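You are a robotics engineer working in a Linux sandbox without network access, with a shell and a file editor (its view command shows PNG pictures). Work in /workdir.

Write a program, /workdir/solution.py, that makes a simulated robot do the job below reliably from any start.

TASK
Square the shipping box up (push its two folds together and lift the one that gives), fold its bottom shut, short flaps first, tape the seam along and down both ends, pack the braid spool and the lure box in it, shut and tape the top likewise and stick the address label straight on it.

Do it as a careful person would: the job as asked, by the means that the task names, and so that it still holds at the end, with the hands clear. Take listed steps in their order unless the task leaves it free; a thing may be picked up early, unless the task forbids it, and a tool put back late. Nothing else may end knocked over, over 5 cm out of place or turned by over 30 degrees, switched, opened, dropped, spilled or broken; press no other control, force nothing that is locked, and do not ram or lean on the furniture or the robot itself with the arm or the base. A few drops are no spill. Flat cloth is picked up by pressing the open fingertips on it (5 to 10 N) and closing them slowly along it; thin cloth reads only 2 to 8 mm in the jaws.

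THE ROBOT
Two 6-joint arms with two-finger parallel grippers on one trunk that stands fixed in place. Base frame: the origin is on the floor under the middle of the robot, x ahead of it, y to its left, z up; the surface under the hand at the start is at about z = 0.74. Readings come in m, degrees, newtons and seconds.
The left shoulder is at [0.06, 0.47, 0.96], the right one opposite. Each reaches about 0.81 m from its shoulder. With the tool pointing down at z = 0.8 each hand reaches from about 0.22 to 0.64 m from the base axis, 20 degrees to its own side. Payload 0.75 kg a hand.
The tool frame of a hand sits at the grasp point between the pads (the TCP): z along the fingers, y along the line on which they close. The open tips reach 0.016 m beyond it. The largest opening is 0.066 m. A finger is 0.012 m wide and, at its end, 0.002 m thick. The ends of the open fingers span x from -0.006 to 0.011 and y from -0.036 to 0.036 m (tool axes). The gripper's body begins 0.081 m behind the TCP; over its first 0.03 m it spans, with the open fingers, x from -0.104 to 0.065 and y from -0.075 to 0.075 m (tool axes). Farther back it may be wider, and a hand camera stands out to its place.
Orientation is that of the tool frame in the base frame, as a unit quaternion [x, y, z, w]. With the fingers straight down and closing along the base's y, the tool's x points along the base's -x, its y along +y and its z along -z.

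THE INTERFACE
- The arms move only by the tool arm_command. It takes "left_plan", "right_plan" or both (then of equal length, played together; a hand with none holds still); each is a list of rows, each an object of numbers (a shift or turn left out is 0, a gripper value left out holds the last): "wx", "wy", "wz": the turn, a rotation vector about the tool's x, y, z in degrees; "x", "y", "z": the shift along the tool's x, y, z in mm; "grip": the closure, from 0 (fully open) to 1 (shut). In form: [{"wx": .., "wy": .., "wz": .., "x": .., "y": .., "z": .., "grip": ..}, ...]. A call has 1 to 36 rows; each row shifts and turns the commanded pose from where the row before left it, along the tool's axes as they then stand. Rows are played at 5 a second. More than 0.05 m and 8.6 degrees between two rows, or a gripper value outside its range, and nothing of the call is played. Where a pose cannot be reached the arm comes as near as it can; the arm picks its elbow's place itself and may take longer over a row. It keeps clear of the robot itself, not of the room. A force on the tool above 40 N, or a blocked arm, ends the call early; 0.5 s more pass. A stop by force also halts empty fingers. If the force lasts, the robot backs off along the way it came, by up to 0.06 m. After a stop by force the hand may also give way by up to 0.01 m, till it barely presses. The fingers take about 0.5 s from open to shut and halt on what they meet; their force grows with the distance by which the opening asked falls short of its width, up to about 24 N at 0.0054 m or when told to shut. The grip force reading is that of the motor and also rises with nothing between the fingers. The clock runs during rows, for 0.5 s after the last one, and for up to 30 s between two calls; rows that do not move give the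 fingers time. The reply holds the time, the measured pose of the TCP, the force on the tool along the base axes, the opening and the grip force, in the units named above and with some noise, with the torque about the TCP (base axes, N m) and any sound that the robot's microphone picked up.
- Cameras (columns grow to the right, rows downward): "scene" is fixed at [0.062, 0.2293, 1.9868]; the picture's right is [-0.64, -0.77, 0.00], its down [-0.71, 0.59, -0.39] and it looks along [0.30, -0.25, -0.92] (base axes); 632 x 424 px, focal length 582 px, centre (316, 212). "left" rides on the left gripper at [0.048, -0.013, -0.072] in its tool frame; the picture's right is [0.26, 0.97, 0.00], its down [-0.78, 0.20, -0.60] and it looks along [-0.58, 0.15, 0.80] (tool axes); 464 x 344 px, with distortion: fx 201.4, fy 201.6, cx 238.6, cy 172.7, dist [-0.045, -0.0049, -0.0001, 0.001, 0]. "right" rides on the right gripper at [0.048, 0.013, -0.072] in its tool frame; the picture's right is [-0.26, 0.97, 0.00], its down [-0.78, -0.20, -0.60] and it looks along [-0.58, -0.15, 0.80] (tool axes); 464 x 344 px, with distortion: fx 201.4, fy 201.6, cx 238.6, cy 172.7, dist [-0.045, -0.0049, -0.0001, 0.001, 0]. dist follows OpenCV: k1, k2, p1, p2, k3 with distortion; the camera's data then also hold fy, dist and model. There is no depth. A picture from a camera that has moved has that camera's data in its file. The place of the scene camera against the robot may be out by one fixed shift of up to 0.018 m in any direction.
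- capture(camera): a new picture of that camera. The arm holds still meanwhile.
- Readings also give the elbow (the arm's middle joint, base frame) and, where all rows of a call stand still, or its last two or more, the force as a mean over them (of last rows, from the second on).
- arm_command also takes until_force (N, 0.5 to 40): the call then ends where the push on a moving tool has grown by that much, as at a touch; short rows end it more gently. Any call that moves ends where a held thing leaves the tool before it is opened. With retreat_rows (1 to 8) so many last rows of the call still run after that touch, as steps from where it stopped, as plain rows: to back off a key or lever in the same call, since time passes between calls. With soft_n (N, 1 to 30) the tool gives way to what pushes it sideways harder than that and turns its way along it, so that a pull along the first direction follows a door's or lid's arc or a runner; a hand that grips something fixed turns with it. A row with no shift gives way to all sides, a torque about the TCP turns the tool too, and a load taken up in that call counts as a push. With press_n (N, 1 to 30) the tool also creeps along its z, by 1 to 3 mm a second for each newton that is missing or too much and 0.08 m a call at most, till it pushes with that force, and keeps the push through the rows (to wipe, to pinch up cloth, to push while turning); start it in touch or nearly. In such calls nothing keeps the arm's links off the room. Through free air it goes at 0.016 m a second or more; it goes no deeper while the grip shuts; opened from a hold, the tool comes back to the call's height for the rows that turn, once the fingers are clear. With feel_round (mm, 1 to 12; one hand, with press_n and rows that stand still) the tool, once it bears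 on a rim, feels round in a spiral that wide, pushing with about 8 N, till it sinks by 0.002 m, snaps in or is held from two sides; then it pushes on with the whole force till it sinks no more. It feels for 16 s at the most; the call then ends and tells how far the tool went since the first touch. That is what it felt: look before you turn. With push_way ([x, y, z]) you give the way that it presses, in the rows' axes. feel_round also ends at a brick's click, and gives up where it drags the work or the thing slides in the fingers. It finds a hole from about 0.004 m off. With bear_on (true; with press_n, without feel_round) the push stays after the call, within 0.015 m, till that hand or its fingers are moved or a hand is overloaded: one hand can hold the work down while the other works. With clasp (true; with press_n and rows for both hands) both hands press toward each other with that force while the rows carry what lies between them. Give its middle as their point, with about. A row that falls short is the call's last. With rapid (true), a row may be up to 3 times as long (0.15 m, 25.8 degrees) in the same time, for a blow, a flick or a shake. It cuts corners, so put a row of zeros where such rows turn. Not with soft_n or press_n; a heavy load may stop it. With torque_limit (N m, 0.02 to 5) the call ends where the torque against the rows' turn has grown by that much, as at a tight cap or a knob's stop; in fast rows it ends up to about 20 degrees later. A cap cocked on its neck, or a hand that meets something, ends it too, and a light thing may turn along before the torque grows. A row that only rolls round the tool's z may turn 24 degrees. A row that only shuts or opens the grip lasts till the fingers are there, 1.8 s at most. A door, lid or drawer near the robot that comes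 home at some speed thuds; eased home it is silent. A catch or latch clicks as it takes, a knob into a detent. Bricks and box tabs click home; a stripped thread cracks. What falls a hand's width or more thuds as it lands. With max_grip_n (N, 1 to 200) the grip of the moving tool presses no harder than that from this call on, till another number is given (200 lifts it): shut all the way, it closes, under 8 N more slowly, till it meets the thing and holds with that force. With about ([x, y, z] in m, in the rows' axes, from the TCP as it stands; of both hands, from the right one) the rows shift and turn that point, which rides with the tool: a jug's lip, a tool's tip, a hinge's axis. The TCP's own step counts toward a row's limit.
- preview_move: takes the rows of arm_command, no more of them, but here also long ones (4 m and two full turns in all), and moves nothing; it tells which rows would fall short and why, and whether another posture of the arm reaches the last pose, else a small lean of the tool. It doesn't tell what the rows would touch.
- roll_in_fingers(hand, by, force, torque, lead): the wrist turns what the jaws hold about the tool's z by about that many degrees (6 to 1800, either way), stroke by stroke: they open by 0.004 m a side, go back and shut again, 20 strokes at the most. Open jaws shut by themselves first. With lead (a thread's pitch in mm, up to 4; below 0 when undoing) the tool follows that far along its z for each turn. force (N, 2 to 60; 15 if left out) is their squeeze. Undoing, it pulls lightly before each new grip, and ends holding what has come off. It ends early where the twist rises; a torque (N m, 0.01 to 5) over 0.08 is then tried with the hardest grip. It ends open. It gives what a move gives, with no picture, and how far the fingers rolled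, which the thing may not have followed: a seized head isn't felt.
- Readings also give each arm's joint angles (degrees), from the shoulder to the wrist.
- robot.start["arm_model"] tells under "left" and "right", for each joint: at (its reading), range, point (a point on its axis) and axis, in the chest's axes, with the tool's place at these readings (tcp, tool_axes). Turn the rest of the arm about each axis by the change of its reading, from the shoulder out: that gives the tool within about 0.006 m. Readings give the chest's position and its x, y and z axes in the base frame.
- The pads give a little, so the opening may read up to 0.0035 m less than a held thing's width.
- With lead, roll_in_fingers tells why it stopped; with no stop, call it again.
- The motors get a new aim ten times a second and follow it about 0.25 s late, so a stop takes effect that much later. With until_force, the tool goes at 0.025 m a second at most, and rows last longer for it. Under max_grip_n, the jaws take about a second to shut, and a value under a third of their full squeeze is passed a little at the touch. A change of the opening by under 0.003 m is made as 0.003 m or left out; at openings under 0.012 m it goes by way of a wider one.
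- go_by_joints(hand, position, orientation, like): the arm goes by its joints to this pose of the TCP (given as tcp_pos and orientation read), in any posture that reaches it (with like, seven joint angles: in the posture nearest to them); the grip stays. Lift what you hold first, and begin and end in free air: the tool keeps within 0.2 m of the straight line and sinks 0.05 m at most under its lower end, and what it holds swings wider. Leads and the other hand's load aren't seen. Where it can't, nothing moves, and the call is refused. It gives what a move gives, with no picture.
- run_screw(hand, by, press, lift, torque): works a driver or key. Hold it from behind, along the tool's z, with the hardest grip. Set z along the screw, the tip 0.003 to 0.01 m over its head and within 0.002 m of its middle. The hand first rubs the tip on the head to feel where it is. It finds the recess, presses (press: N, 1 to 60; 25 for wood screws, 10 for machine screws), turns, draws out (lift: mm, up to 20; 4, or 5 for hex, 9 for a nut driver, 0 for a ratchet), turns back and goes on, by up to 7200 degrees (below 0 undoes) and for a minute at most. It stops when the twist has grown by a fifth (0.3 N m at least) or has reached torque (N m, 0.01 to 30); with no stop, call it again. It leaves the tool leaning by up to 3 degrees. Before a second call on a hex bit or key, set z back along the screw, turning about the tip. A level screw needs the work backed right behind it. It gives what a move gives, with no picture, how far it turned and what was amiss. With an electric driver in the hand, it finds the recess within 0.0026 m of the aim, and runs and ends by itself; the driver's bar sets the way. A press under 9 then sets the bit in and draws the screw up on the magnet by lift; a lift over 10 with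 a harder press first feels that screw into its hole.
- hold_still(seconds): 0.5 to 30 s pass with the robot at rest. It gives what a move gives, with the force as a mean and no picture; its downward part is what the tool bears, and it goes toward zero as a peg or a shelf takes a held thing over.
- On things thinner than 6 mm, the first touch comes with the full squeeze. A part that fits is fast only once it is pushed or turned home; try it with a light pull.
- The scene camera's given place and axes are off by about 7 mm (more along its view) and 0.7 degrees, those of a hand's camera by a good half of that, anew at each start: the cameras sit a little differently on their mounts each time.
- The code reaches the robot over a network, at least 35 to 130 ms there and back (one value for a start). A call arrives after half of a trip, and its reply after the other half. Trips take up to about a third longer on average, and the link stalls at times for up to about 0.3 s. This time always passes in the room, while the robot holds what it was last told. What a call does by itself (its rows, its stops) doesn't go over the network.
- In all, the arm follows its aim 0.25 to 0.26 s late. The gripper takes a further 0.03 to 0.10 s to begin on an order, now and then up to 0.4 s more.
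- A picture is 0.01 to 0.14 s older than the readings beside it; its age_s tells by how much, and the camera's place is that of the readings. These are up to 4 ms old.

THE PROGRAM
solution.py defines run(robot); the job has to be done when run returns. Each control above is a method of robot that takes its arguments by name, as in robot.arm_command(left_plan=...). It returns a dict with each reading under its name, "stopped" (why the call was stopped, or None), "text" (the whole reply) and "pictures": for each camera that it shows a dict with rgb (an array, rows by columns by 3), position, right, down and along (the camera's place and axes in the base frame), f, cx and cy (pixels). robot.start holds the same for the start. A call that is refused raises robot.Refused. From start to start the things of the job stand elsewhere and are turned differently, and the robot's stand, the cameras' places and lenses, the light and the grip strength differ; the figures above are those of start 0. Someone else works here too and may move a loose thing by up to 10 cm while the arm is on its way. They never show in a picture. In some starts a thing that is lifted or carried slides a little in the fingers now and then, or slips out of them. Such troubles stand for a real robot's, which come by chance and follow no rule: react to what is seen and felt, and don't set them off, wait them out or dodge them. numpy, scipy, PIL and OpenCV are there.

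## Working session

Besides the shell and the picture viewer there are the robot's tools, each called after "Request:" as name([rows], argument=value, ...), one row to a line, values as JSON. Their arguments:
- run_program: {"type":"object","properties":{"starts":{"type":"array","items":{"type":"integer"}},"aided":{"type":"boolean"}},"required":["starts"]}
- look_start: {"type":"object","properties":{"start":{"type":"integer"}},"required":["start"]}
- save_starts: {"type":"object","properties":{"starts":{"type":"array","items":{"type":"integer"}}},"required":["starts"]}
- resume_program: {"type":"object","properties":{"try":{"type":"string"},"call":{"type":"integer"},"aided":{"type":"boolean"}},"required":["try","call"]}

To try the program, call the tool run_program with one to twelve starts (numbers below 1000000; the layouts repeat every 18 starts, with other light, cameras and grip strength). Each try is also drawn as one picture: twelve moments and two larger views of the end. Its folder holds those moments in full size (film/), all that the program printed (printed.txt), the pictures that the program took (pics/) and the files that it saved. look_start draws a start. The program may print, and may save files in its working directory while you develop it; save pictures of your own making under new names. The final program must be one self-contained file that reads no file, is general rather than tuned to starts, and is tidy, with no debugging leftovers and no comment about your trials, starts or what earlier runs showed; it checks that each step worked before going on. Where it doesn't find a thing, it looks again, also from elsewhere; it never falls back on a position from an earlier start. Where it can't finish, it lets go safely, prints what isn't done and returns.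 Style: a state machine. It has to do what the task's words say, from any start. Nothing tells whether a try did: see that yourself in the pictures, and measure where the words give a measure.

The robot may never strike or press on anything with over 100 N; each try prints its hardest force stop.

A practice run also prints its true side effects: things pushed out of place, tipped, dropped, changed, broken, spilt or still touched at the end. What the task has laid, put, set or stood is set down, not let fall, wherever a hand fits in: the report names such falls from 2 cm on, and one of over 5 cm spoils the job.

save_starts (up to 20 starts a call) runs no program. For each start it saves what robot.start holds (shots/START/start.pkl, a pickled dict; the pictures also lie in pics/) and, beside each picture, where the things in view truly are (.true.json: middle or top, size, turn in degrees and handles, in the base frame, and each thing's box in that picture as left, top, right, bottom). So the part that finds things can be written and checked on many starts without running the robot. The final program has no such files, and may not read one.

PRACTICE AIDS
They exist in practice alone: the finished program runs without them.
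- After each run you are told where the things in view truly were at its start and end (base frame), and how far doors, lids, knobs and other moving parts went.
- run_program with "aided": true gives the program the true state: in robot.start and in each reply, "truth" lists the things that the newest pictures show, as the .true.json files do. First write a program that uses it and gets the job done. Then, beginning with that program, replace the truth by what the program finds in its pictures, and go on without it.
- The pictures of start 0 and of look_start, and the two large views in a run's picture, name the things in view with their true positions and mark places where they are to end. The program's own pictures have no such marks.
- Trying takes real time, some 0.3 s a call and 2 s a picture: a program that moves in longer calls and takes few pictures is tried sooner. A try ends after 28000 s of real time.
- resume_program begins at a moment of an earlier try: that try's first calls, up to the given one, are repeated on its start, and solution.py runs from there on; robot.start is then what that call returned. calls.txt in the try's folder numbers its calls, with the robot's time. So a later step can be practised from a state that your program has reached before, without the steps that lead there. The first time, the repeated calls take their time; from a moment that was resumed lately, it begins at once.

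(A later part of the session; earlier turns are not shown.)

```bash
cd /workdir; ls; ls src dev; wc -l src/*; cat src/a_core.py
```

```text
dev
pics
runs
shots
solution.py
src
start0
dev:
L
P
b.py
cal1.py
cal2.py
chk.py
e1.py
e2.py
e3.py
e4.py
e5.py
f1.py
f2.py
f3.py
f4.py
f5.py
fitlag.py
gun2.py
label.py
layouts.py
lib.py
lib0.py
lib1.py
mont.py
pack.py
rect.py
see.py
src.py
t.py
t2.py
turn.py
util.py

src:
a_core.py
b_see.py
  408 src/a_core.py
  352 src/b_see.py
  760 total
"""Squares a flat shipping box, tapes its bottom, packs it, tapes its top and labels it.

The program first calibrates both arms and all cameras on the flat box. From then on it works in
one true frame, finds things by fitting their outlines in the pictures, and runs a state machine
in which every state checks its result before it names the next one.
"""
import itertools
import math

import cv2
import numpy as np
from scipy.spatial.transform import Rotation

# ---------------------------------------------------------------------------------- geometry

X, Y, Z = np.eye(3)
TABLE = 0.74
HANDS = ('left', 'right')


class Trouble(Exception):
    """A step cannot be carried out."""


def V(*values):
    return np.array(values, float)


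def unit(v):
    return np.asarray(v, float) / np.linalg.norm(v)


def sind(degrees):
    return math.sin(math.radians(degrees))


def cosd(degrees):
    return math.cos(math.radians(degrees))


def heading(v):
    return math.degrees(math.atan2(v[1], v[0]))


def wrap(degrees, period=360):
    return (degrees + period / 2) % period - period / 2


def turn(vector):
    """The rotation matrix of a rotation vector in degrees."""
    return cv2.Rodrigues(np.radians(np.asarray(vector, float)))[0]


def rot(axis, degrees):
    return turn(unit(axis) * degrees)


def turn_of(R):
    return np.degrees(Rotation.from_matrix(R).as_rotvec())


def frame_y(z, y):
    """Axes with the given z, and y as near to the given one as that allows."""
    z = unit(z)
    y = unit(y - z * (y @ z))
    return np.column_stack([np.cross(y, z), y, z])


def frame_x(z, x):
    """Axes with the given z, and x as near to the given one as that allows."""
    z = unit(z)
    x = unit(x - z * (x @ z))
    return np.column_stack([x, np.cross(z, x), z])


DOWN = frame_y(-Z, Y)
TIP = V(0, 0, 0.016)


def lean(toward, degrees, R=DOWN):
    """The tool axes R with the wrist leaning toward a level direction."""
    return rot(np.cross(Z, toward), degrees) @ R


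def at(point, R, offset=TIP):
    """The tool pose that puts the fingertips (or another point of the tool) on a point."""
    return point - R @ offset, R


def shifted(pose, by):
    return pose[0] + by, pose[1]


def backed(pose, by):
    return shifted(pose, -by * pose[1][:, 2])


def blend(a, b, part):
    return a[0] + (b[0] - a[0]) * part, a[1] @ turn(turn_of(a[1].T @ b[1]) * part)


def steps_between(a, b, shift, angle):
    return max(1, math.ceil(np.linalg.norm(b[0] - a[0]) / shift),
               math.ceil(np.linalg.norm(turn_of(a[1].T @ b[1])) / angle))


def line(a, b, n):
    return [blend(a, b, k / n) for k in range(1, n + 1)]


def chain(start, poses, shift=0.03, angle=6.0):
    path = []
    for pose in poses:
        path += line(start, pose, steps_between(start, pose, shift, angle))
        start = pose
    return path


# -------------------------------------------------------------------------------- kinematics

SHOULDER = {'left': V(0.06, 0.47, 0.96), 'right': V(0.06, -0.47, 0.96)}
READING_SIGN = {'left': V(-1, 1, 1, -1, 1, -1), 'right': np.ones(6)}
UPPER_ARM, FOREARM, HAND, ELBOW_KINK, REACH = 0.3059, 0.300, 0.1998, 11.31, 0.598
LOW, HIGH = V(-175, -104, 2, -175, -105, -175), V(175, 70, 178, 175, 126, 175)


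def fk(hand, q):
    """The TCP, the tool's axes, the elbow and the wrist at the joint angles q."""
    waist = turn(Z * q[0])
    elbow = SHOULDER[hand] + waist @ turn(Y * (q[1] + ELBOW_KINK)) @ Z * UPPER_ARM
    fore = waist @ turn(Y * (q[1] + q[2]))
    wrist = elbow + fore @ Z * FOREARM
    R = fore @ turn(Z * q[3]) @ turn(Y * q[4]) @ turn(Z * q[5])
    return wrist + R @ Z * HAND, R, elbow, wrist


def stretch(hand, pose):
    return np.linalg.norm(pose[0] - HAND * pose[1][:, 2] - SHOULDER[hand])


def ik(hand, pose, near=None):
    """The joint angles that come nearest to a pose; of the two wrists, the one like `near`."""
    w = pose[0] - HAND * pose[1][:, 2] - SHOULDER[hand]
    d = np.clip(np.linalg.norm(w), 0.06, UPPER_ARM + FOREARM - 0.001)
    bend = 180 - math.degrees(math.acos((UPPER_ARM ** 2 + FOREARM ** 2 - d * d) / (2 * UPPER_ARM * FOREARM)))
    raised = math.degrees(math.atan2(math.hypot(w[0], w[1]), w[2])
                          - math.acos((UPPER_ARM ** 2 + d * d - FOREARM ** 2) / (2 * UPPER_ARM * d)))
    M = (turn(Z * heading(w)) @ turn(Y * (raised + bend))).T @ pose[1]
    roll, pitch = heading(M[:, 2]), math.degrees(math.acos(np.clip(M[2, 2], -1, 1)))
    twist = heading((-M[2, 0], M[2, 1]))
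    arm = [heading(w), raised - ELBOW_KINK, bend + ELBOW_KINK]
    both = V(*arm, roll, pitch, twist), V(*arm, wrap(roll + 180), -pitch, wrap(twist + 180))
    return both[0] if near is None else min(both, key=lambda q: np.abs(q - near).sum())


def margin(hand, pose):
    """Roughly how many degrees are left to the nearest limit of the arm at this pose."""
    q = ik(hand, pose)
    return min(np.min(q - LOW), np.min(HIGH - q), (REACH - stretch(hand, pose)) * 300)


def jacobian(hand, q):
    p, R, elbow, wrist = fk(hand, q)
    waist = turn(Z * q[0])
    fore = waist @ turn(Y * (q[1] + q[2]))
    axes = np.array([Z, waist @ Y, waist @ Y, fore @ Z, fore @ turn(Z * q[3]) @ Y, R @ Z])
    points = np.array([SHOULDER[hand], SHOULDER[hand], elbow, wrist, wrist, wrist])
    return np.vstack([np.cross(axes, p - points).T, axes.T])


def slab(x0, x1, y0, y1, z0, z1):
    """A block as its middle, axes and half sizes."""
    return V(x0 + x1, y0 + y1, z0 + z1) / 2, np.eye(3), V(x1 - x0, y1 - y0, z1 - z0) / 2


def rod(a, b, radius):
    along = unit(b - a)
    return (a + b) / 2, frame_y(along, X if abs(along[0]) < 0.9 else Y), V(radius, radius, np.linalg.norm(b - a) / 2)


def blocks(slabs, p=np.zeros(3), R=np.eye(3)):
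    """Blocks given in the frame (p, R), as three arrays in the outer frame."""
    middles, axes, halves = (np.array(column) for column in zip(*slabs))
    return p + middles @ R.T, R @ axes, halves


def joined(*groups):
    return tuple(np.concatenate(column) for column in zip(*groups))


def finger_slabs(opening):
    slabs = [slab(-0.03, 0.03, -0.08, 0.08, -0.11, -0.078)]
    for side, (z0, z1, thick, wide) in itertools.product((1, -1), (
            (-0.01, 0.019, 0.009, 0.012), (-0.035, -0.01, 0.018, 0.02), (-0.08, -0.035, 0.04, 0.027))):
        slabs.append(slab(-wide, wide, *sorted((side * (opening / 2 - 0.003), side * (opening / 2 + thick))), z0, z1))
    return slabs


BODY_SLABS = [slab(0.03, 0.075, -0.035, 0.035, -0.11, -0.065), slab(-0.115, -0.03, -0.035, 0.035, -0.155, -0.1),
              slab(-0.045, 0.045, -0.045, 0.045, -0.23, -0.11)]
HAND_POINTS = np.array([(0, 0.036, 0.016), (0, -0.036, 0.016), (0, 0.075, -0.09), (0, -0.075, -0.09),
                        (0.07, 0, -0.07), (0.07, 0, -0.105), (-0.11, 0, -0.105), (-0.11, 0, -0.15), (0, 0, -0.2)])


def hand_points(pose):
    return pose[0] + HAND_POINTS @ pose[1].T


# ------------------------------------------------------------------------------------ motion

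STIFFNESS = V(43, 265, 227, 78, 37, 10.4)       # N m per radian of each joint
FRICTION_LAG = V(0.3, 0.55, 0.5, 0.3, 0.15, 0.3)  # degrees by which each joint trails its aim
MOST_LOAD = V(7, 0.5, 0.5, 7, 3, 0)
WRENCH_STEP = V(1, 1, 2, 0.25, 0.25, 0.25)


class Arm:
    """Turns the true poses that are wanted of one arm into the poses to command.

    The command leads the wanted pose by the arm's calibration, its sag, its friction, and the
    give of its soft joints under the force that the hand is to exert.
    """

    def __init__(self, hand):
        self.hand = hand
        self.zero, self.base = np.zeros(6), np.zeros(3)
        self.way, self.bias, self.load, self.load_goal, self.wrench, self.wrench_goal = np.zeros((6, 6))
        self.q = self.want = self.command = None

    def true_pose(self, q):
        p, R = fk(self.hand, q)[:2]
        return p + self.base, R

    def joints(self, pose, near=None):
        return ik(self.hand, shifted(pose, -self.base), near)

    def sag(self, q):
        p, _, elbow, wrist = fk(self.hand, q)
        out = turn(Z * q[0]) @ X
        upper, fore, tool = (elbow - SHOULDER[self.hand]) @ out, (wrist - elbow) @ out, (p - wrist) @ out
        return V(0, 0.4 - 3.2 * upper - 3.0 * fore - 1.3 * tool, -0.55, 0, -0.17 - 2.3 * tool, 0)

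    def aim(self, pose):
        q = self.joints(pose, self.q)
        self.way = np.clip(self.way + (q - self.q) / 0.3, -1, 1)
        self.load = self.load + np.clip(self.load_goal - self.load, -0.7, 0.7)
        self.wrench = self.wrench + np.clip(self.wrench_goal - self.wrench, -WRENCH_STEP, WRENCH_STEP)
        give = np.degrees(jacobian(self.hand, q).T @ self.wrench / STIFFNESS)
        motor = q - self.zero + give + self.sag(q) + FRICTION_LAG * self.way + self.bias + self.load
        motor = np.clip(motor, np.maximum(LOW + 1.5, V(-180, -180, ELBOW_KINK + 9, -180, -180, -180)), HIGH - 1.5)
        self.q, self.want, self.command = q, pose, fk(self.hand, motor)[:2]
        return self.command


class Blocked(Trouble):
    """A move was cut short."""


class Body:
    """The two arms, moved along paths of true poses."""

    def __init__(self, robot):
        self.robot, self.last, self.heard = robot, robot.start, []
        self.arms = {hand: Arm(hand) for hand in HANDS}
        for hand, arm in self.arms.items():
            arm.q, arm.want = self.joints(hand), self.pose(hand)
            arm.command = arm.want

    def call(self, name, **arguments):
        reply = getattr(self.robot, name)(**arguments)
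        if 'left_tcp_pos' in reply:
            self.last = reply
        self.heard += [row for row in reply['text'].split('\n') if 'heard' in row]
        return reply

    def read_pose(self, hand):
        return np.array(self.last[hand + '_tcp_pos']), Rotation.from_quat(self.last[hand + '_orientation']).as_matrix()

    def read_joints(self, hand):
        rough = np.delete(self.last[hand + '_joint angles'], 2) * READING_SIGN[hand]
        q = ik(hand, self.read_pose(hand), rough)
        return q if abs(q[4]) > 5 else rough

    def joints(self, hand):
        return self.read_joints(hand) + self.arms[hand].zero

    def pose(self, hand):
        return self.arms[hand].true_pose(self.joints(hand))

    def want(self, hand):
        return self.arms[hand].want

    def lag(self, hand):
        """Where the hand is, from where it is wanted."""
        return self.pose(hand)[0] - self.want(hand)[0]

    def opening(self, hand):
        return self.last[hand + '_gripper_width']

    def outline(self, seen_by):
        """Blocks round all of the robot that can hide things from a camera."""
        groups = []
        for hand in HANDS:
            _, _, elbow, wrist = fk(hand, self.joints(hand))
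            own = hand == seen_by
            groups.append(blocks(finger_slabs(self.opening(hand)) + BODY_SLABS * (not own), *self.pose(hand)))
            groups.append(blocks([rod(SHOULDER[hand], elbow, 0.045), rod(elbow, wrist, 0.04)]))
        return joined(*groups)

    def reset(self, hand, pose=None):
        """Goes through free air to a pose by the joints, which also renews the commanded pose."""
        arm = self.arms[hand]
        pose = pose or self.pose(hand)
        arm.bias, arm.load, arm.load_goal, arm.wrench, arm.wrench_goal = np.zeros((5, 6))
        arm.q = arm.joints(pose)
        p, R = arm.aim(pose)
        self.call('go_by_joints', hand=hand, position=p.tolist(), orientation=Rotation.from_matrix(R).as_quat().tolist(),
                  like=np.insert(arm.q * READING_SIGN[hand], 2, 0).tolist())

    def play(self, grip=None, max_grip_n=None, **paths):
        """Plays a path for one or both hands; `grip` gives a hand one closure, or one for each pose."""
        n = max(map(len, paths.values()))
        rows = {hand: [] for hand in paths}
        for i in range(n):
            legs = {hand: (self.want(hand), path[min(i, len(path) - 1)]) for hand, path in paths.items()}
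            parts = max(steps_between(*leg, 0.034, 6.2) for leg in legs.values())
            for part in range(1, parts + 1):
                aims = {hand: (self.arms[hand].command, self.arms[hand].aim(blend(*leg, part / parts)))
                        for hand, leg in legs.items()}
                count = max(steps_between(*pair, 0.048, 8.4) for pair in aims.values())
                for hand, pair in aims.items():
                    poses = [pair[0]] + line(*pair, count)
                    for (p0, R0), (p1, R1) in zip(poses, poses[1:]):
                        values = np.r_[R0.T @ (p1 - p0) * 1000, turn_of(R0.T @ R1)].tolist()
                        row = dict(zip(('x', 'y', 'z', 'wx', 'wy', 'wz'), values))
                        if grip and hand in grip:
                            row['grip'] = float(np.broadcast_to(grip[hand], n)[i])
                        rows[hand].append(row)
        extra = {'max_grip_n': max_grip_n} if max_grip_n else {}
        for first in range(0, max(map(len, rows.values())), 36):
            reply = self.call('arm_command', **{hand + '_plan': plan[first:first + 36] for hand, plan in rows.items()}, **extra)
            if reply['stopped'] or 'out of reach' in reply['text']:
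                for hand in paths:
                    arm = self.arms[hand]
                    arm.q, arm.want, arm.command = self.joints(hand), self.pose(hand), self.read_pose(hand)
                raise Blocked(reply['stopped'] or 'a pose was out of reach')

    def move(self, step=0.03, rows=1, grip=None, max_grip_n=None, **goals):
        """Takes one or both hands straight to their goals."""
        for hand in grip or {}:
            goals.setdefault(hand, self.want(hand))
        n = max(rows, *(steps_between(self.want(hand), goal, step, 6.0) for hand, goal in goals.items()))
        self.play(grip, max_grip_n, **{hand: line(self.want(hand), goal, n) for hand, goal in goals.items()})

    def shift(self, step=0.03, **shifts):
        self.move(step, **{hand: shifted(self.want(hand), by) for hand, by in shifts.items()})

    def grip(self, force=None, **closures):
        self.move(rows=6 if force else 4, grip=closures, max_grip_n=force)

    def joint_path(self, hand, goal, floor):
        """A path that is straight in the joints, raised where the hand would sink below the floor."""
        arm = self.arms[hand]
        q0, q1 = arm.q, arm.joints(goal)
        n = math.ceil(np.linalg.norm(q1 - q0) / 6) + 1
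        path = [arm.true_pose(q0 + (q1 - q0) * k / n) for k in range(n + 1)]
        lowest = np.array([hand_points(pose)[:, 2].min() for pose in path])
        floors = np.minimum(floor, np.linspace(lowest[0], lowest[-1], n + 1))
        return [shifted(pose, Z * lift) for pose, lift in zip(path, np.maximum(floors - lowest, 0))][1:]

    def swing(self, floor=1.0, grip=None, **goals):
        """Takes one or both hands through free air to their goals, whatever turn that needs."""
        self.play(grip, **{hand: self.joint_path(hand, goal, floor) for hand, goal in goals.items()})

    def settle(self, *hands, within=0.0015):
        """Takes out what is left between the wanted and the measured poses, in free air."""
        for _ in range(2):
            off = [hand for hand in hands if np.linalg.norm(self.lag(hand)) > within]
            for hand in off:
                arm = self.arms[hand]
                error = np.clip(arm.q - self.joints(hand), -1.0, 1.0)
                error *= np.abs(error) > 0.08
                arm.way = np.where(error != 0, np.sign(error), arm.way)
                arm.bias = np.clip(arm.bias + 0.5 * error, -1.0, 1.0)
            if off:
                self.play(**{hand: [self.want(hand)] * 2 for hand in off})

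    def track(self, every=3, **paths):
        """Plays paths against a side load, which it learns on the way from the joints' give."""
        for first in range(0, max(map(len, paths.values())), every):
            self.play(**{hand: path[first:first + every] or path[-1:] for hand, path in paths.items()})
            for hand in paths:
                arm = self.arms[hand]
                arm.load_goal = np.clip(arm.load + 0.9 * (arm.q - self.joints(hand)), -MOST_LOAD, MOST_LOAD)

    def exert(self, hand, *forces):
        """From the next move on the hand exerts these forces, each given with its offset from the TCP."""
        self.arms[hand].wrench_goal = sum((np.r_[f, np.cross(offset, f)] for f, offset in forces), np.zeros(6))

    def press(self, hand, force):
        self.exert(hand, (force, np.zeros(3)))

    def relax(self, *hands):
        for hand in hands:
            self.arms[hand].load_goal, self.arms[hand].wrench_goal = np.zeros((2, 6))

    def wait(self, seconds):
        self.call('hold_still', seconds=seconds)
```

```bash
cd /workdir; cat src/b_see.py; cat dev/src.py; cat dev/t.py
```

```text
# ------------------------------------------------------------------------------------ vision

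class Picture:
    """An undistorted, white-balanced picture with its camera's pose and maps of its colours."""

    def __init__(self, camera, data, tint=None):
        self.camera, self.f, self.centre = camera, float(data['f']), V(data['cx'], data['cy'])
        rgb = np.asarray(data['rgb'])
        if data.get('dist') is not None:
            def lens(fy):
                return np.array([[self.f, 0, data['cx']], [0, fy, data['cy']], [0, 0, 1]])
            rgb = cv2.undistort(rgb, lens(data.get('fy', self.f)), np.array(data['dist'], float), None, lens(self.f))
        self.size = V(rgb.shape[1], rgb.shape[0])
        u, _, vt = np.linalg.svd(np.column_stack([data['right'], data['down'], data['along']]))
        self.pose = np.array(data['position'], float), u @ vt
        smooth = cv2.GaussianBlur(rgb.astype('f4'), (0, 0), 0.7)
        self.tint = self.grey_tint(smooth) if tint is None else tint
        self.rgb = smooth * self.tint
        self.screens, self.maps = None, {}

    @staticmethod
    def grey_tint(rgb):
        pixels = rgb[::2, ::2].reshape(-1, 3)
        pixels = pixels[(pixels.min(1) > 50) & (pixels.max(1) < 245)]
        casts, cast = np.log(pixels[:, [0, 2]] / pixels[:, [1]]), np.zeros(2)
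        for radius in (0.22, 0.12, 0.06):
            near = np.linalg.norm(casts - cast, axis=1) < radius
            if near.any():
                cast = np.median(casts[near], 0)
        return np.exp(-V(cast[0], 0, cast[1])).astype('f4')

    def colour(self, name):
        """How much each pixel is of a colour, from 0 to 1."""
        if name not in self.maps:
            r, g, b = cv2.split(self.rgb)
            warm, red = (r - b) / (r + b + 14), (r - g) / (r + g + 14)
            self.maps[name] = np.clip({
                'card': lambda: warm / 0.2 * (r > g),
                'orange': lambda: np.minimum((red - 0.08) / 0.1, (g - b) / (r - b + 10) * 8 - 0.5),
                'red': lambda: np.minimum(red / 0.25, 2 - (g - b) / (np.abs(r - b) + 10) * 7),
                'white': lambda: np.minimum(b, r) / 200,
            }[name](), 0, 1).astype('f4')
        return self.maps[name]

    def sample(self, image, pixels):
        flat = np.nan_to_num(pixels).reshape(-1, 2).astype('f4')
        flat = np.pad(flat, ((0, -len(flat) % 1024), (0, 0))).reshape(-1, 1024, 2)
        if not len(flat):
            return np.zeros(pixels.shape[:-1] + image.shape[2:])
        values = cv2.remap(image, flat, None, cv2.INTER_LINEAR, borderMode=cv2.BORDER_REPLICATE)
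        return values.reshape(-1, *image.shape[2:])[:pixels.size // 2].reshape(pixels.shape[:-1] + image.shape[2:])

    def depth(self, points):
        return (points - self.pose[0]) @ self.pose[1][:, 2]

    def project(self, points):
        local = (points - self.pose[0]) @ self.pose[1]
        return self.centre + self.f * local[..., :2] / np.maximum(local[..., 2:], 1e-3)

    def inside(self, pixels):
        return ((pixels > 4) & (pixels < self.size - 5)).all(-1)

    def hits(self, pixels, solids):
        """The depth of the nearest block behind each pixel, inf where there is none."""
        middles, axes, halves = solids
        rays = np.column_stack([(pixels - self.centre) / self.f, np.ones(len(pixels))]) @ self.pose[1].T
        start = np.einsum('bi,bij->bj', self.pose[0] - middles, axes)[:, None]
        way = rays @ axes
        way = np.where(np.abs(way) < 1e-9, 1e-9, way)
        t0, t1 = (-halves[:, None] - start) / way, (halves[:, None] - start) / way
        near, far = np.minimum(t0, t1).max(2), np.maximum(t0, t1).min(2)
        return np.where((near <= far) & (far > 0), near, np.inf).min(0)

    def shows(self, points):
        """Which points lie in the picture and are not hidden by the robot."""
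        pixels, depth = self.project(points), self.depth(points)
        return self.inside(pixels) & (depth > 0.03) & (self.hits(pixels, self.screens) > depth - 0.002)

    def hidden(self):
        """A map of the pixels that the robot covers."""
        if 'hidden' not in self.maps:
            columns, rows = np.meshgrid(np.arange(3, self.size[0], 6), np.arange(3, self.size[1], 6))
            covered = np.isfinite(self.hits(np.column_stack([columns.ravel(), rows.ravel()]), self.screens))
            self.maps['hidden'] = cv2.resize(covered.reshape(rows.shape).astype('f4'), self.rgb.shape[1::-1])
        return self.maps['hidden']

    def edges(self, colour, pixels, normals, reach):
        """Where the colour ends along each normal, and whether it ends there clearly."""
        offsets = np.arange(-reach - 3, reach + 3.1, 0.5)
        values = self.sample(self.colour(colour), pixels[:, None] + offsets[:, None] * normals[:, None])
        total = np.cumsum(np.pad(values, ((0, 0), (1, 0))), 1)
        drop = (2 * total[:, 6:-6] - total[:, :-12] - total[:, 12:]) / 6
        offsets = offsets[5:-6] + 0.25
        rows = np.arange(len(pixels))
        best = np.clip(np.argmax(drop - 0.25 * (offsets / reach) ** 2, 1), 1, len(offsets) - 2)
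        before, peak, after = (drop[rows, best + k] for k in (-1, 0, 1))
        fine = np.clip(0.5 * (before - after) / np.minimum(before - 2 * peak + after, -1e-6), -1, 1)
        return pixels + (offsets[best] + 0.5 * fine)[:, None] * normals, peak > 0.3


class Shape:
    """A thing of one colour. `build` makes its blocks from a vector of values; of the blocks
    named in `discs` only the ellipse in their x-y plane counts."""

    def __init__(self, colour, build, discs=(), pitch=0.012):
        self.colour, self.build, self.discs, self.pitch = colour, build, discs, pitch

    def edge_points(self, solids):
        """Points on all edges: the block of each, its place in that block and the edge's direction."""
        ids, places, ways = [], [], []
        for i, half in enumerate(solids[2]):
            if i in self.discs:
                angles = np.linspace(0, 2 * math.pi, 32, endpoint=False)
                ring = np.column_stack([np.cos(angles), np.sin(angles), 0 * angles])
                found = [(ring * half, np.cross(Z, ring))]
            else:
                found = []
                for axis, s1, s2 in itertools.product(np.flatnonzero(half > 0.005), (-1, 1), (-1, 1)):
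                    t = np.linspace(-1, 1, int(2 * half[axis] / self.pitch) + 3)[1:-1]
                    place = np.roll(np.column_stack([t, 0 * t + s1, 0 * t + s2]), axis, 1)
                    found.append((place * half, np.tile(np.eye(3)[axis], (len(t), 1))))
            for place, way in found:
                ids += [i] * len(place)
                places.append(place)
                ways.append(way)
        return np.array(ids), np.vstack(places), np.vstack(ways)

    @staticmethod
    def points(solids, ids, places):
        return solids[0][ids] + np.einsum('nij,nj->ni', solids[1][ids], places)

    def outline(self, picture, values, whole=False):
        """The points of the outline that a picture shows (or all), with their pixels and outward normals."""
        solids = self.build(values)
        ids, places, ways = self.edge_points(solids)
        points = self.points(solids, ids, places)
        keep = picture.depth(points) > 0.05 if whole else picture.shows(points)
        ids, places, ways = ids[keep], places[keep], ways[keep]
        pixels = picture.project(self.points(solids, ids, places))
        along = picture.project(self.points(solids, ids, places + 1e-4 * ways)) - pixels
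        normals = along[:, ::-1] * V(1, -1) / (np.linalg.norm(along, axis=1, keepdims=True) + 1e-12)
        round_ = np.isin(ids, self.discs)
        inward = picture.project(self.points(solids, ids, places * 0.9)) - pixels
        flat = tuple(np.delete(column, self.discs, 0) for column in solids)

        def free(distance):
            if not len(flat[0]):
                return np.ones(len(ids), bool)
            return np.isinf(picture.hits(pixels + distance * normals, flat))
        ahead, behind = free(0.05), free(-0.05)
        normals[np.where(round_, (inward * normals).sum(1) > 0, behind)] *= -1
        keep = free(2) & free(5) & (round_ | ((ahead != behind) & ~free(-2) & ~free(-4)))
        return ids[keep], places[keep], pixels[keep], normals[keep]

    def fit(self, pictures, values, spread, reaches=(12, 6, 3, 3), adjust=None, extra=None):
        """Fits the values to the pictures, each held near its guess by its spread (0 fixes it).

        `adjust` sets the pictures' poses from the values, and `extra` adds residuals in pixels.
        Gives the values, the share of the outline that lies on an edge, and the values' spreads.
        """
        guess, spread = np.array(values, float), np.array(spread, float)
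        free, z = np.flatnonzero(spread), np.zeros(np.count_nonzero(spread))

        def unpack(z):
            x = guess.copy()
            x[free] += z * spread[free]
            if adjust:
                adjust(x)
            return x

        def residuals(z):
            x = unpack(z)
            solids = self.build(x)
            parts = [((picture.project(self.points(solids, ids, places)) - found) * normals).sum(1)
                     for picture, ids, places, found, normals in matches]
            return np.concatenate(parts + ([extra(x)] if extra else []))

        for reach in reaches:
            x, matches, total = unpack(z), [], 0
            for picture in pictures:
                ids, places, pixels, normals = self.outline(picture, x)
                found, clear = picture.edges(self.colour, pixels, normals, reach)
                matches.append((picture, ids[clear], places[clear], found[clear], normals[clear]))
                total += len(ids)
            r = residuals(z)
            J = np.column_stack([(residuals(z + 1e-3 * e) - r) / 1e-3 for e in np.eye(len(z))])
            z0 = z
            for _ in range(5):
                now = r + J @ (z - z0)
                weights = 1 / (1 + (now / (reach / 4)) ** 2) / (0.6 + reach / 8) ** 2
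                information = J.T @ (J * weights[:, None]) + np.eye(len(z))
                z = z - np.linalg.solve(information, J.T @ (weights * now) + z)
        share = np.count_nonzero(np.abs(residuals(z)) < 1.5) / max(total, 20)
        spread[free] *= np.sqrt(np.diag(np.linalg.inv(information)))
        return unpack(z), share, spread

    def search(self, pictures, values, shift, yaw, step=0.008, band=0.006):
        """Tries the thing at places and turns round a guess (values 0, 1 and 3), and gives the best
        one with the contrast across its outline."""
        values = np.array(values, float)
        grid = np.arange(-shift, shift + 1e-6, step)
        moves = np.array([(dx, dy, 0) for dx in grid for dy in grid])
        best = -1, values
        for turned in np.arange(-yaw, yaw + 1e-6, 5):
            x = values.copy()
            x[3] += turned
            score, count = np.zeros(len(moves)), np.zeros(len(moves))
            for picture in pictures:
                ids, places, _, normals = self.outline(picture, x, whole=True)
                some = slice(None, None, len(ids) // 60 + 1)
                points = self.points(self.build(x), ids[some], places[some]) + moves[:, None]
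                pixels = picture.project(points)
                across = normals[some] * (band * picture.f / np.maximum(picture.depth(points), 0.05))[..., None]
                seen = picture.inside(pixels) & (picture.sample(picture.hidden(), pixels) < 0.5)
                colour = picture.colour(self.colour)
                score += ((picture.sample(colour, pixels - across) - picture.sample(colour, pixels + across)) * seen).sum(1)
                count += seen.sum(1)
            score /= np.maximum(count, 0.7 * count.max() + 10)
            if score.max() > best[0]:
                x[:2] += moves[score.argmax(), :2]
                best = score.max(), x
        return best[1], best[0]


FLAT = np.eye(3)
BOTTOM_UP = np.column_stack([-Z, X, -Y])
TOP_UP = np.column_stack([Z, -X, -Y])
FRONT, LEFT, BACK, RIGHT = range(4)
BOTTOM, TOP = 0, 4


class Box:
    """The shipping box: the middle of its walls, its axes, its corner angle and its flaps' angles.

    Its x runs from the bottom to the top, its y along the front wall, its z toward the back wall.
    """

    def __init__(self, middle, axes, corner=90.0, flaps=np.zeros(8)):
        self.middle, self.axes, self.corner, self.flaps = np.array(middle, float), axes, corner, np.array(flaps, float)

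    def values(self):
        return np.r_[self.middle, 0, 0, 0, self.corner, self.flaps]

    def changed(self, x):
        return Box(x[:3], turn((x[4], x[5], 0)) @ rot(Z, x[3]) @ self.axes, x[6], x[7:15])

    def shape(self):
        return Shape('card', lambda x: self.changed(x).panels())

    def side(self):
        """From the front wall to the back wall, in the box's axes."""
        return 0.17 * V(0, -cosd(self.corner), sind(self.corner))

    def panels(self):
        a, d = V(0, -0.12, 0) - self.side() / 2, V(0, 0.12, 0) - self.side() / 2
        ring, slabs = [a, d, -a, -d, a], []
        for wall in range(4):
            length = (0.24, 0.17)[wall % 2]
            along = (ring[wall + 1] - ring[wall]) / length
            inward = V(0, -along[2], along[1])
            middle = (ring[wall] + ring[wall + 1]) / 2 - 0.002 * inward
            slabs.append((middle, np.array([X, along, inward]).T, (0.0505, length / 2, 0.002)))
            for end, up in ((BOTTOM, -X), (TOP, X)):
                c, s = cosd(self.flaps[end + wall]), sind(self.flaps[end + wall])
                out = c * up + s * inward
                slabs.append((middle + (0.051, 0.047)[wall % 2] * up + 0.0425 * out,
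                              np.array([out, along, c * inward - s * up]).T, (0.0425, length / 2 - 0.003, 0.002)))
        return blocks(slabs, self.middle, self.axes)

    def yaw(self):
        return wrap(heading(self.axes[:, 1]), 180)

    def rim(self):
        """Of the standing box: the middle of its upper rim, and axes along the seam, to the front and up."""
        return self.middle + 0.051 * Z, rot(Z, self.yaw())

    def on_front(self, x, y, z=0.0):
        """A point from the middle of the front wall's inner face."""
        return self.middle + self.axes @ (V(x, y, z) - self.side() / 2)

    def on_back(self, x, y, z=0.0):
        """A point from the middle of the back wall's inner face."""
        return self.middle + self.axes @ (V(x, y, z) + self.side() / 2)


class Eyes:
    """Takes pictures and gives them their true poses."""

    ARM_SPREAD = V(1, 0.5, 0.5, 3, 3, 3, 0.004, 0.004, 0.003, 0.005, 0.005, 0.005, 0.3, 0.3, 0.3)
    SCENE_SPREAD = V(0.012, 0.012, 0.015, 0.7, 0.7, 0.7)
    FINGERTIPS = np.array([(0.006, -0.033, 0.016), (0.006, 0.033, 0.016)])

    def __init__(self, body):
        self.body, self.tints = body, {}
        self.errors = {'scene': np.zeros(6), 'left': np.zeros(15), 'right': np.zeros(15)}

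    def take(self, *cameras):
        pictures = []
        for camera in cameras:
            picture = Picture(camera, self.body.call('capture', camera=camera)['pictures'][camera], self.tints.get(camera))
            self.tints[camera], picture.given = picture.tint, picture.pose
            if camera in HANDS:
                p, R = self.body.read_pose(camera)
                picture.q, picture.given = self.body.read_joints(camera), (R.T @ (picture.pose[0] - p), R.T @ picture.pose[1])
            picture.screens = self.body.outline(camera)
            self.place(picture, self.errors[camera])
            pictures.append(picture)
        return pictures

    @staticmethod
    def place(picture, error):
        """Sets a picture's pose by its camera's errors; for a hand's camera those of the joints and the base come first."""
        p, R = picture.given[0] + error[-6:-3], turn(error[-3:]) @ picture.given[1]
        if picture.camera in HANDS:
            tcp, tool = fk(picture.camera, picture.q + error[:6])[:2]
            picture.tool = tcp + error[6:9], tool
            p, R = picture.tool[0] + tool @ p, tool @ R
        picture.pose = p, R

    def fingertips(self, pictures):
        """The pixels of the two open fingertips, which stay dark in all pictures of a hand's camera."""
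        first = pictures[0]
        light = np.percentile([picture.rgb.max(2) for picture in pictures], 80, axis=0)
        pixels = []
        for side, (u, v) in zip((1, -1), first.project(first.tool[0] + self.FINGERTIPS @ first.tool[1].T).astype(int)):
            window = cv2.resize(light[v - 30:v + 30, u - 30:u + 30], None, fx=4, fy=4)
            rows, columns = np.nonzero(window < 0.5 * (np.percentile(window, 5) + np.percentile(window, 80)))
            tip = np.argmax(side * columns - 1.2 * rows)
            pixels.append((u - 30.4 + columns[tip] / 4, v - 30.4 + rows[tip] / 4))
        return np.array(pixels)

    def calibrate(self, pictures, box):
        """Fits the errors of both arms and all cameras, and the flat box, to pictures of that box."""
        parts = {'scene': slice(15, 21), 'left': slice(21, 36), 'right': slice(36, 51)}
        own = {hand: [picture for picture in pictures if picture.camera == hand] for hand in HANDS}
        tips = {hand: self.fingertips(own[hand]) for hand in HANDS}

        def adjust(x):
            for picture in pictures:
                self.place(picture, x[parts[picture.camera]])

        def tip_residuals(_):
            views = [own[hand][0] for hand in HANDS]
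            return np.ravel([view.project(view.tool[0] + self.FINGERTIPS @ view.tool[1].T) - tips[view.camera] for view in views])

        spread = np.r_[0.02, 0.02, 0, 3, np.zeros(11), self.SCENE_SPREAD, self.ARM_SPREAD, self.ARM_SPREAD]
        x, share, _ = box.shape().fit(pictures, np.r_[box.values(), np.zeros(36)], spread, (32, 24, 16, 8, 4, 3, 3),
                                      adjust, tip_residuals)
        self.errors = {camera: x[part] for camera, part in parts.items()}
        return box.changed(x), share
import glob,pickle,time,sys,json
exec(''.join(open(f).read() for f in sorted(glob.glob('/workdir/src/[a-z]_*.py'))))
np.set_printoptions(suppress=True,linewidth=200)
class Fake:
    """replays one reading and picture"""
    def __init__(s,rd): s.start=rd
    def capture(s,camera): return dict(s.rd,text='',pictures={camera:s.pic})
def replay(data,body=None,eyes=None):
    f=Fake(data[0][2]); body=body or Body(f); body.robot=f; eyes=eyes or Eyes(body); pics=[]
    for cam,p,rd,*_ in data: f.rd,f.pic=rd,p; pics+=eyes.take(cam)
    return body,eyes,pics
def show(pic,shape,x,name,scale=1,reach=3):
    im=cv2.resize(np.clip(pic.rgb[...,::-1],0,255).astype('u1'),None,fx=scale,fy=scale)
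    ids,pl,uv,n=shape.outline(pic,x); hit,ok=pic.edges(shape.colour,uv,n,reach); ok=ok&(np.linalg.norm(hit-uv,axis=1)<1.5)
    for a,o in zip(uv,ok): cv2.circle(im,tuple(int(v) for v in (a+.5)*scale),1+(scale>1),(0,255,0) if o else (0,0,255),-1)
    cv2.imwrite(name,im)
from src import *
for s in ('0','16','4'):
    c,B,data=pickle.load(open(f'/workdir/runs/067_start{s}/cal.pkl','rb')); true=Box(c+B@V(0,-0.085,0.007),B,2)
    body,eyes,pics=replay(data); t0=time.time()
    g=Box((0.42,-0.17,0.747),FLAT,2); x,sc=g.shape().search(pics[:1],g.values(),0.16,30); g=g.changed(x); print('search',((g.middle-true.middle)*1000).round(),g.yaw(),sc,time.time()-t0)
    tips={h:eyes.fingertips([p for p in pics if p.camera==h]) for h in HANDS}; t0=time.time()
    T=Eyes.FINGERTIPS; Eyes.fingertips0=Eyes.fingertips
    box,share=eyes.calibrate(pics,g); print(s,((box.middle-true.middle)*1000).round(1),box.yaw()-heading(B[:,1]),share,time.time()-t0)
    for k,e in eyes.errors.items(): print('  ',k,(e*np.where(np.abs(np.r_[Eyes.ARM_SPREAD][-len(e):])<0.1,1000,1)).round(1))
    for h in HANDS:
        v=[p for p in pics if p.camera==h][0]; print('   tips',(v.project(v.tool[0]+T@v.tool[1].T)-tips[h]).round(1).ravel())
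```

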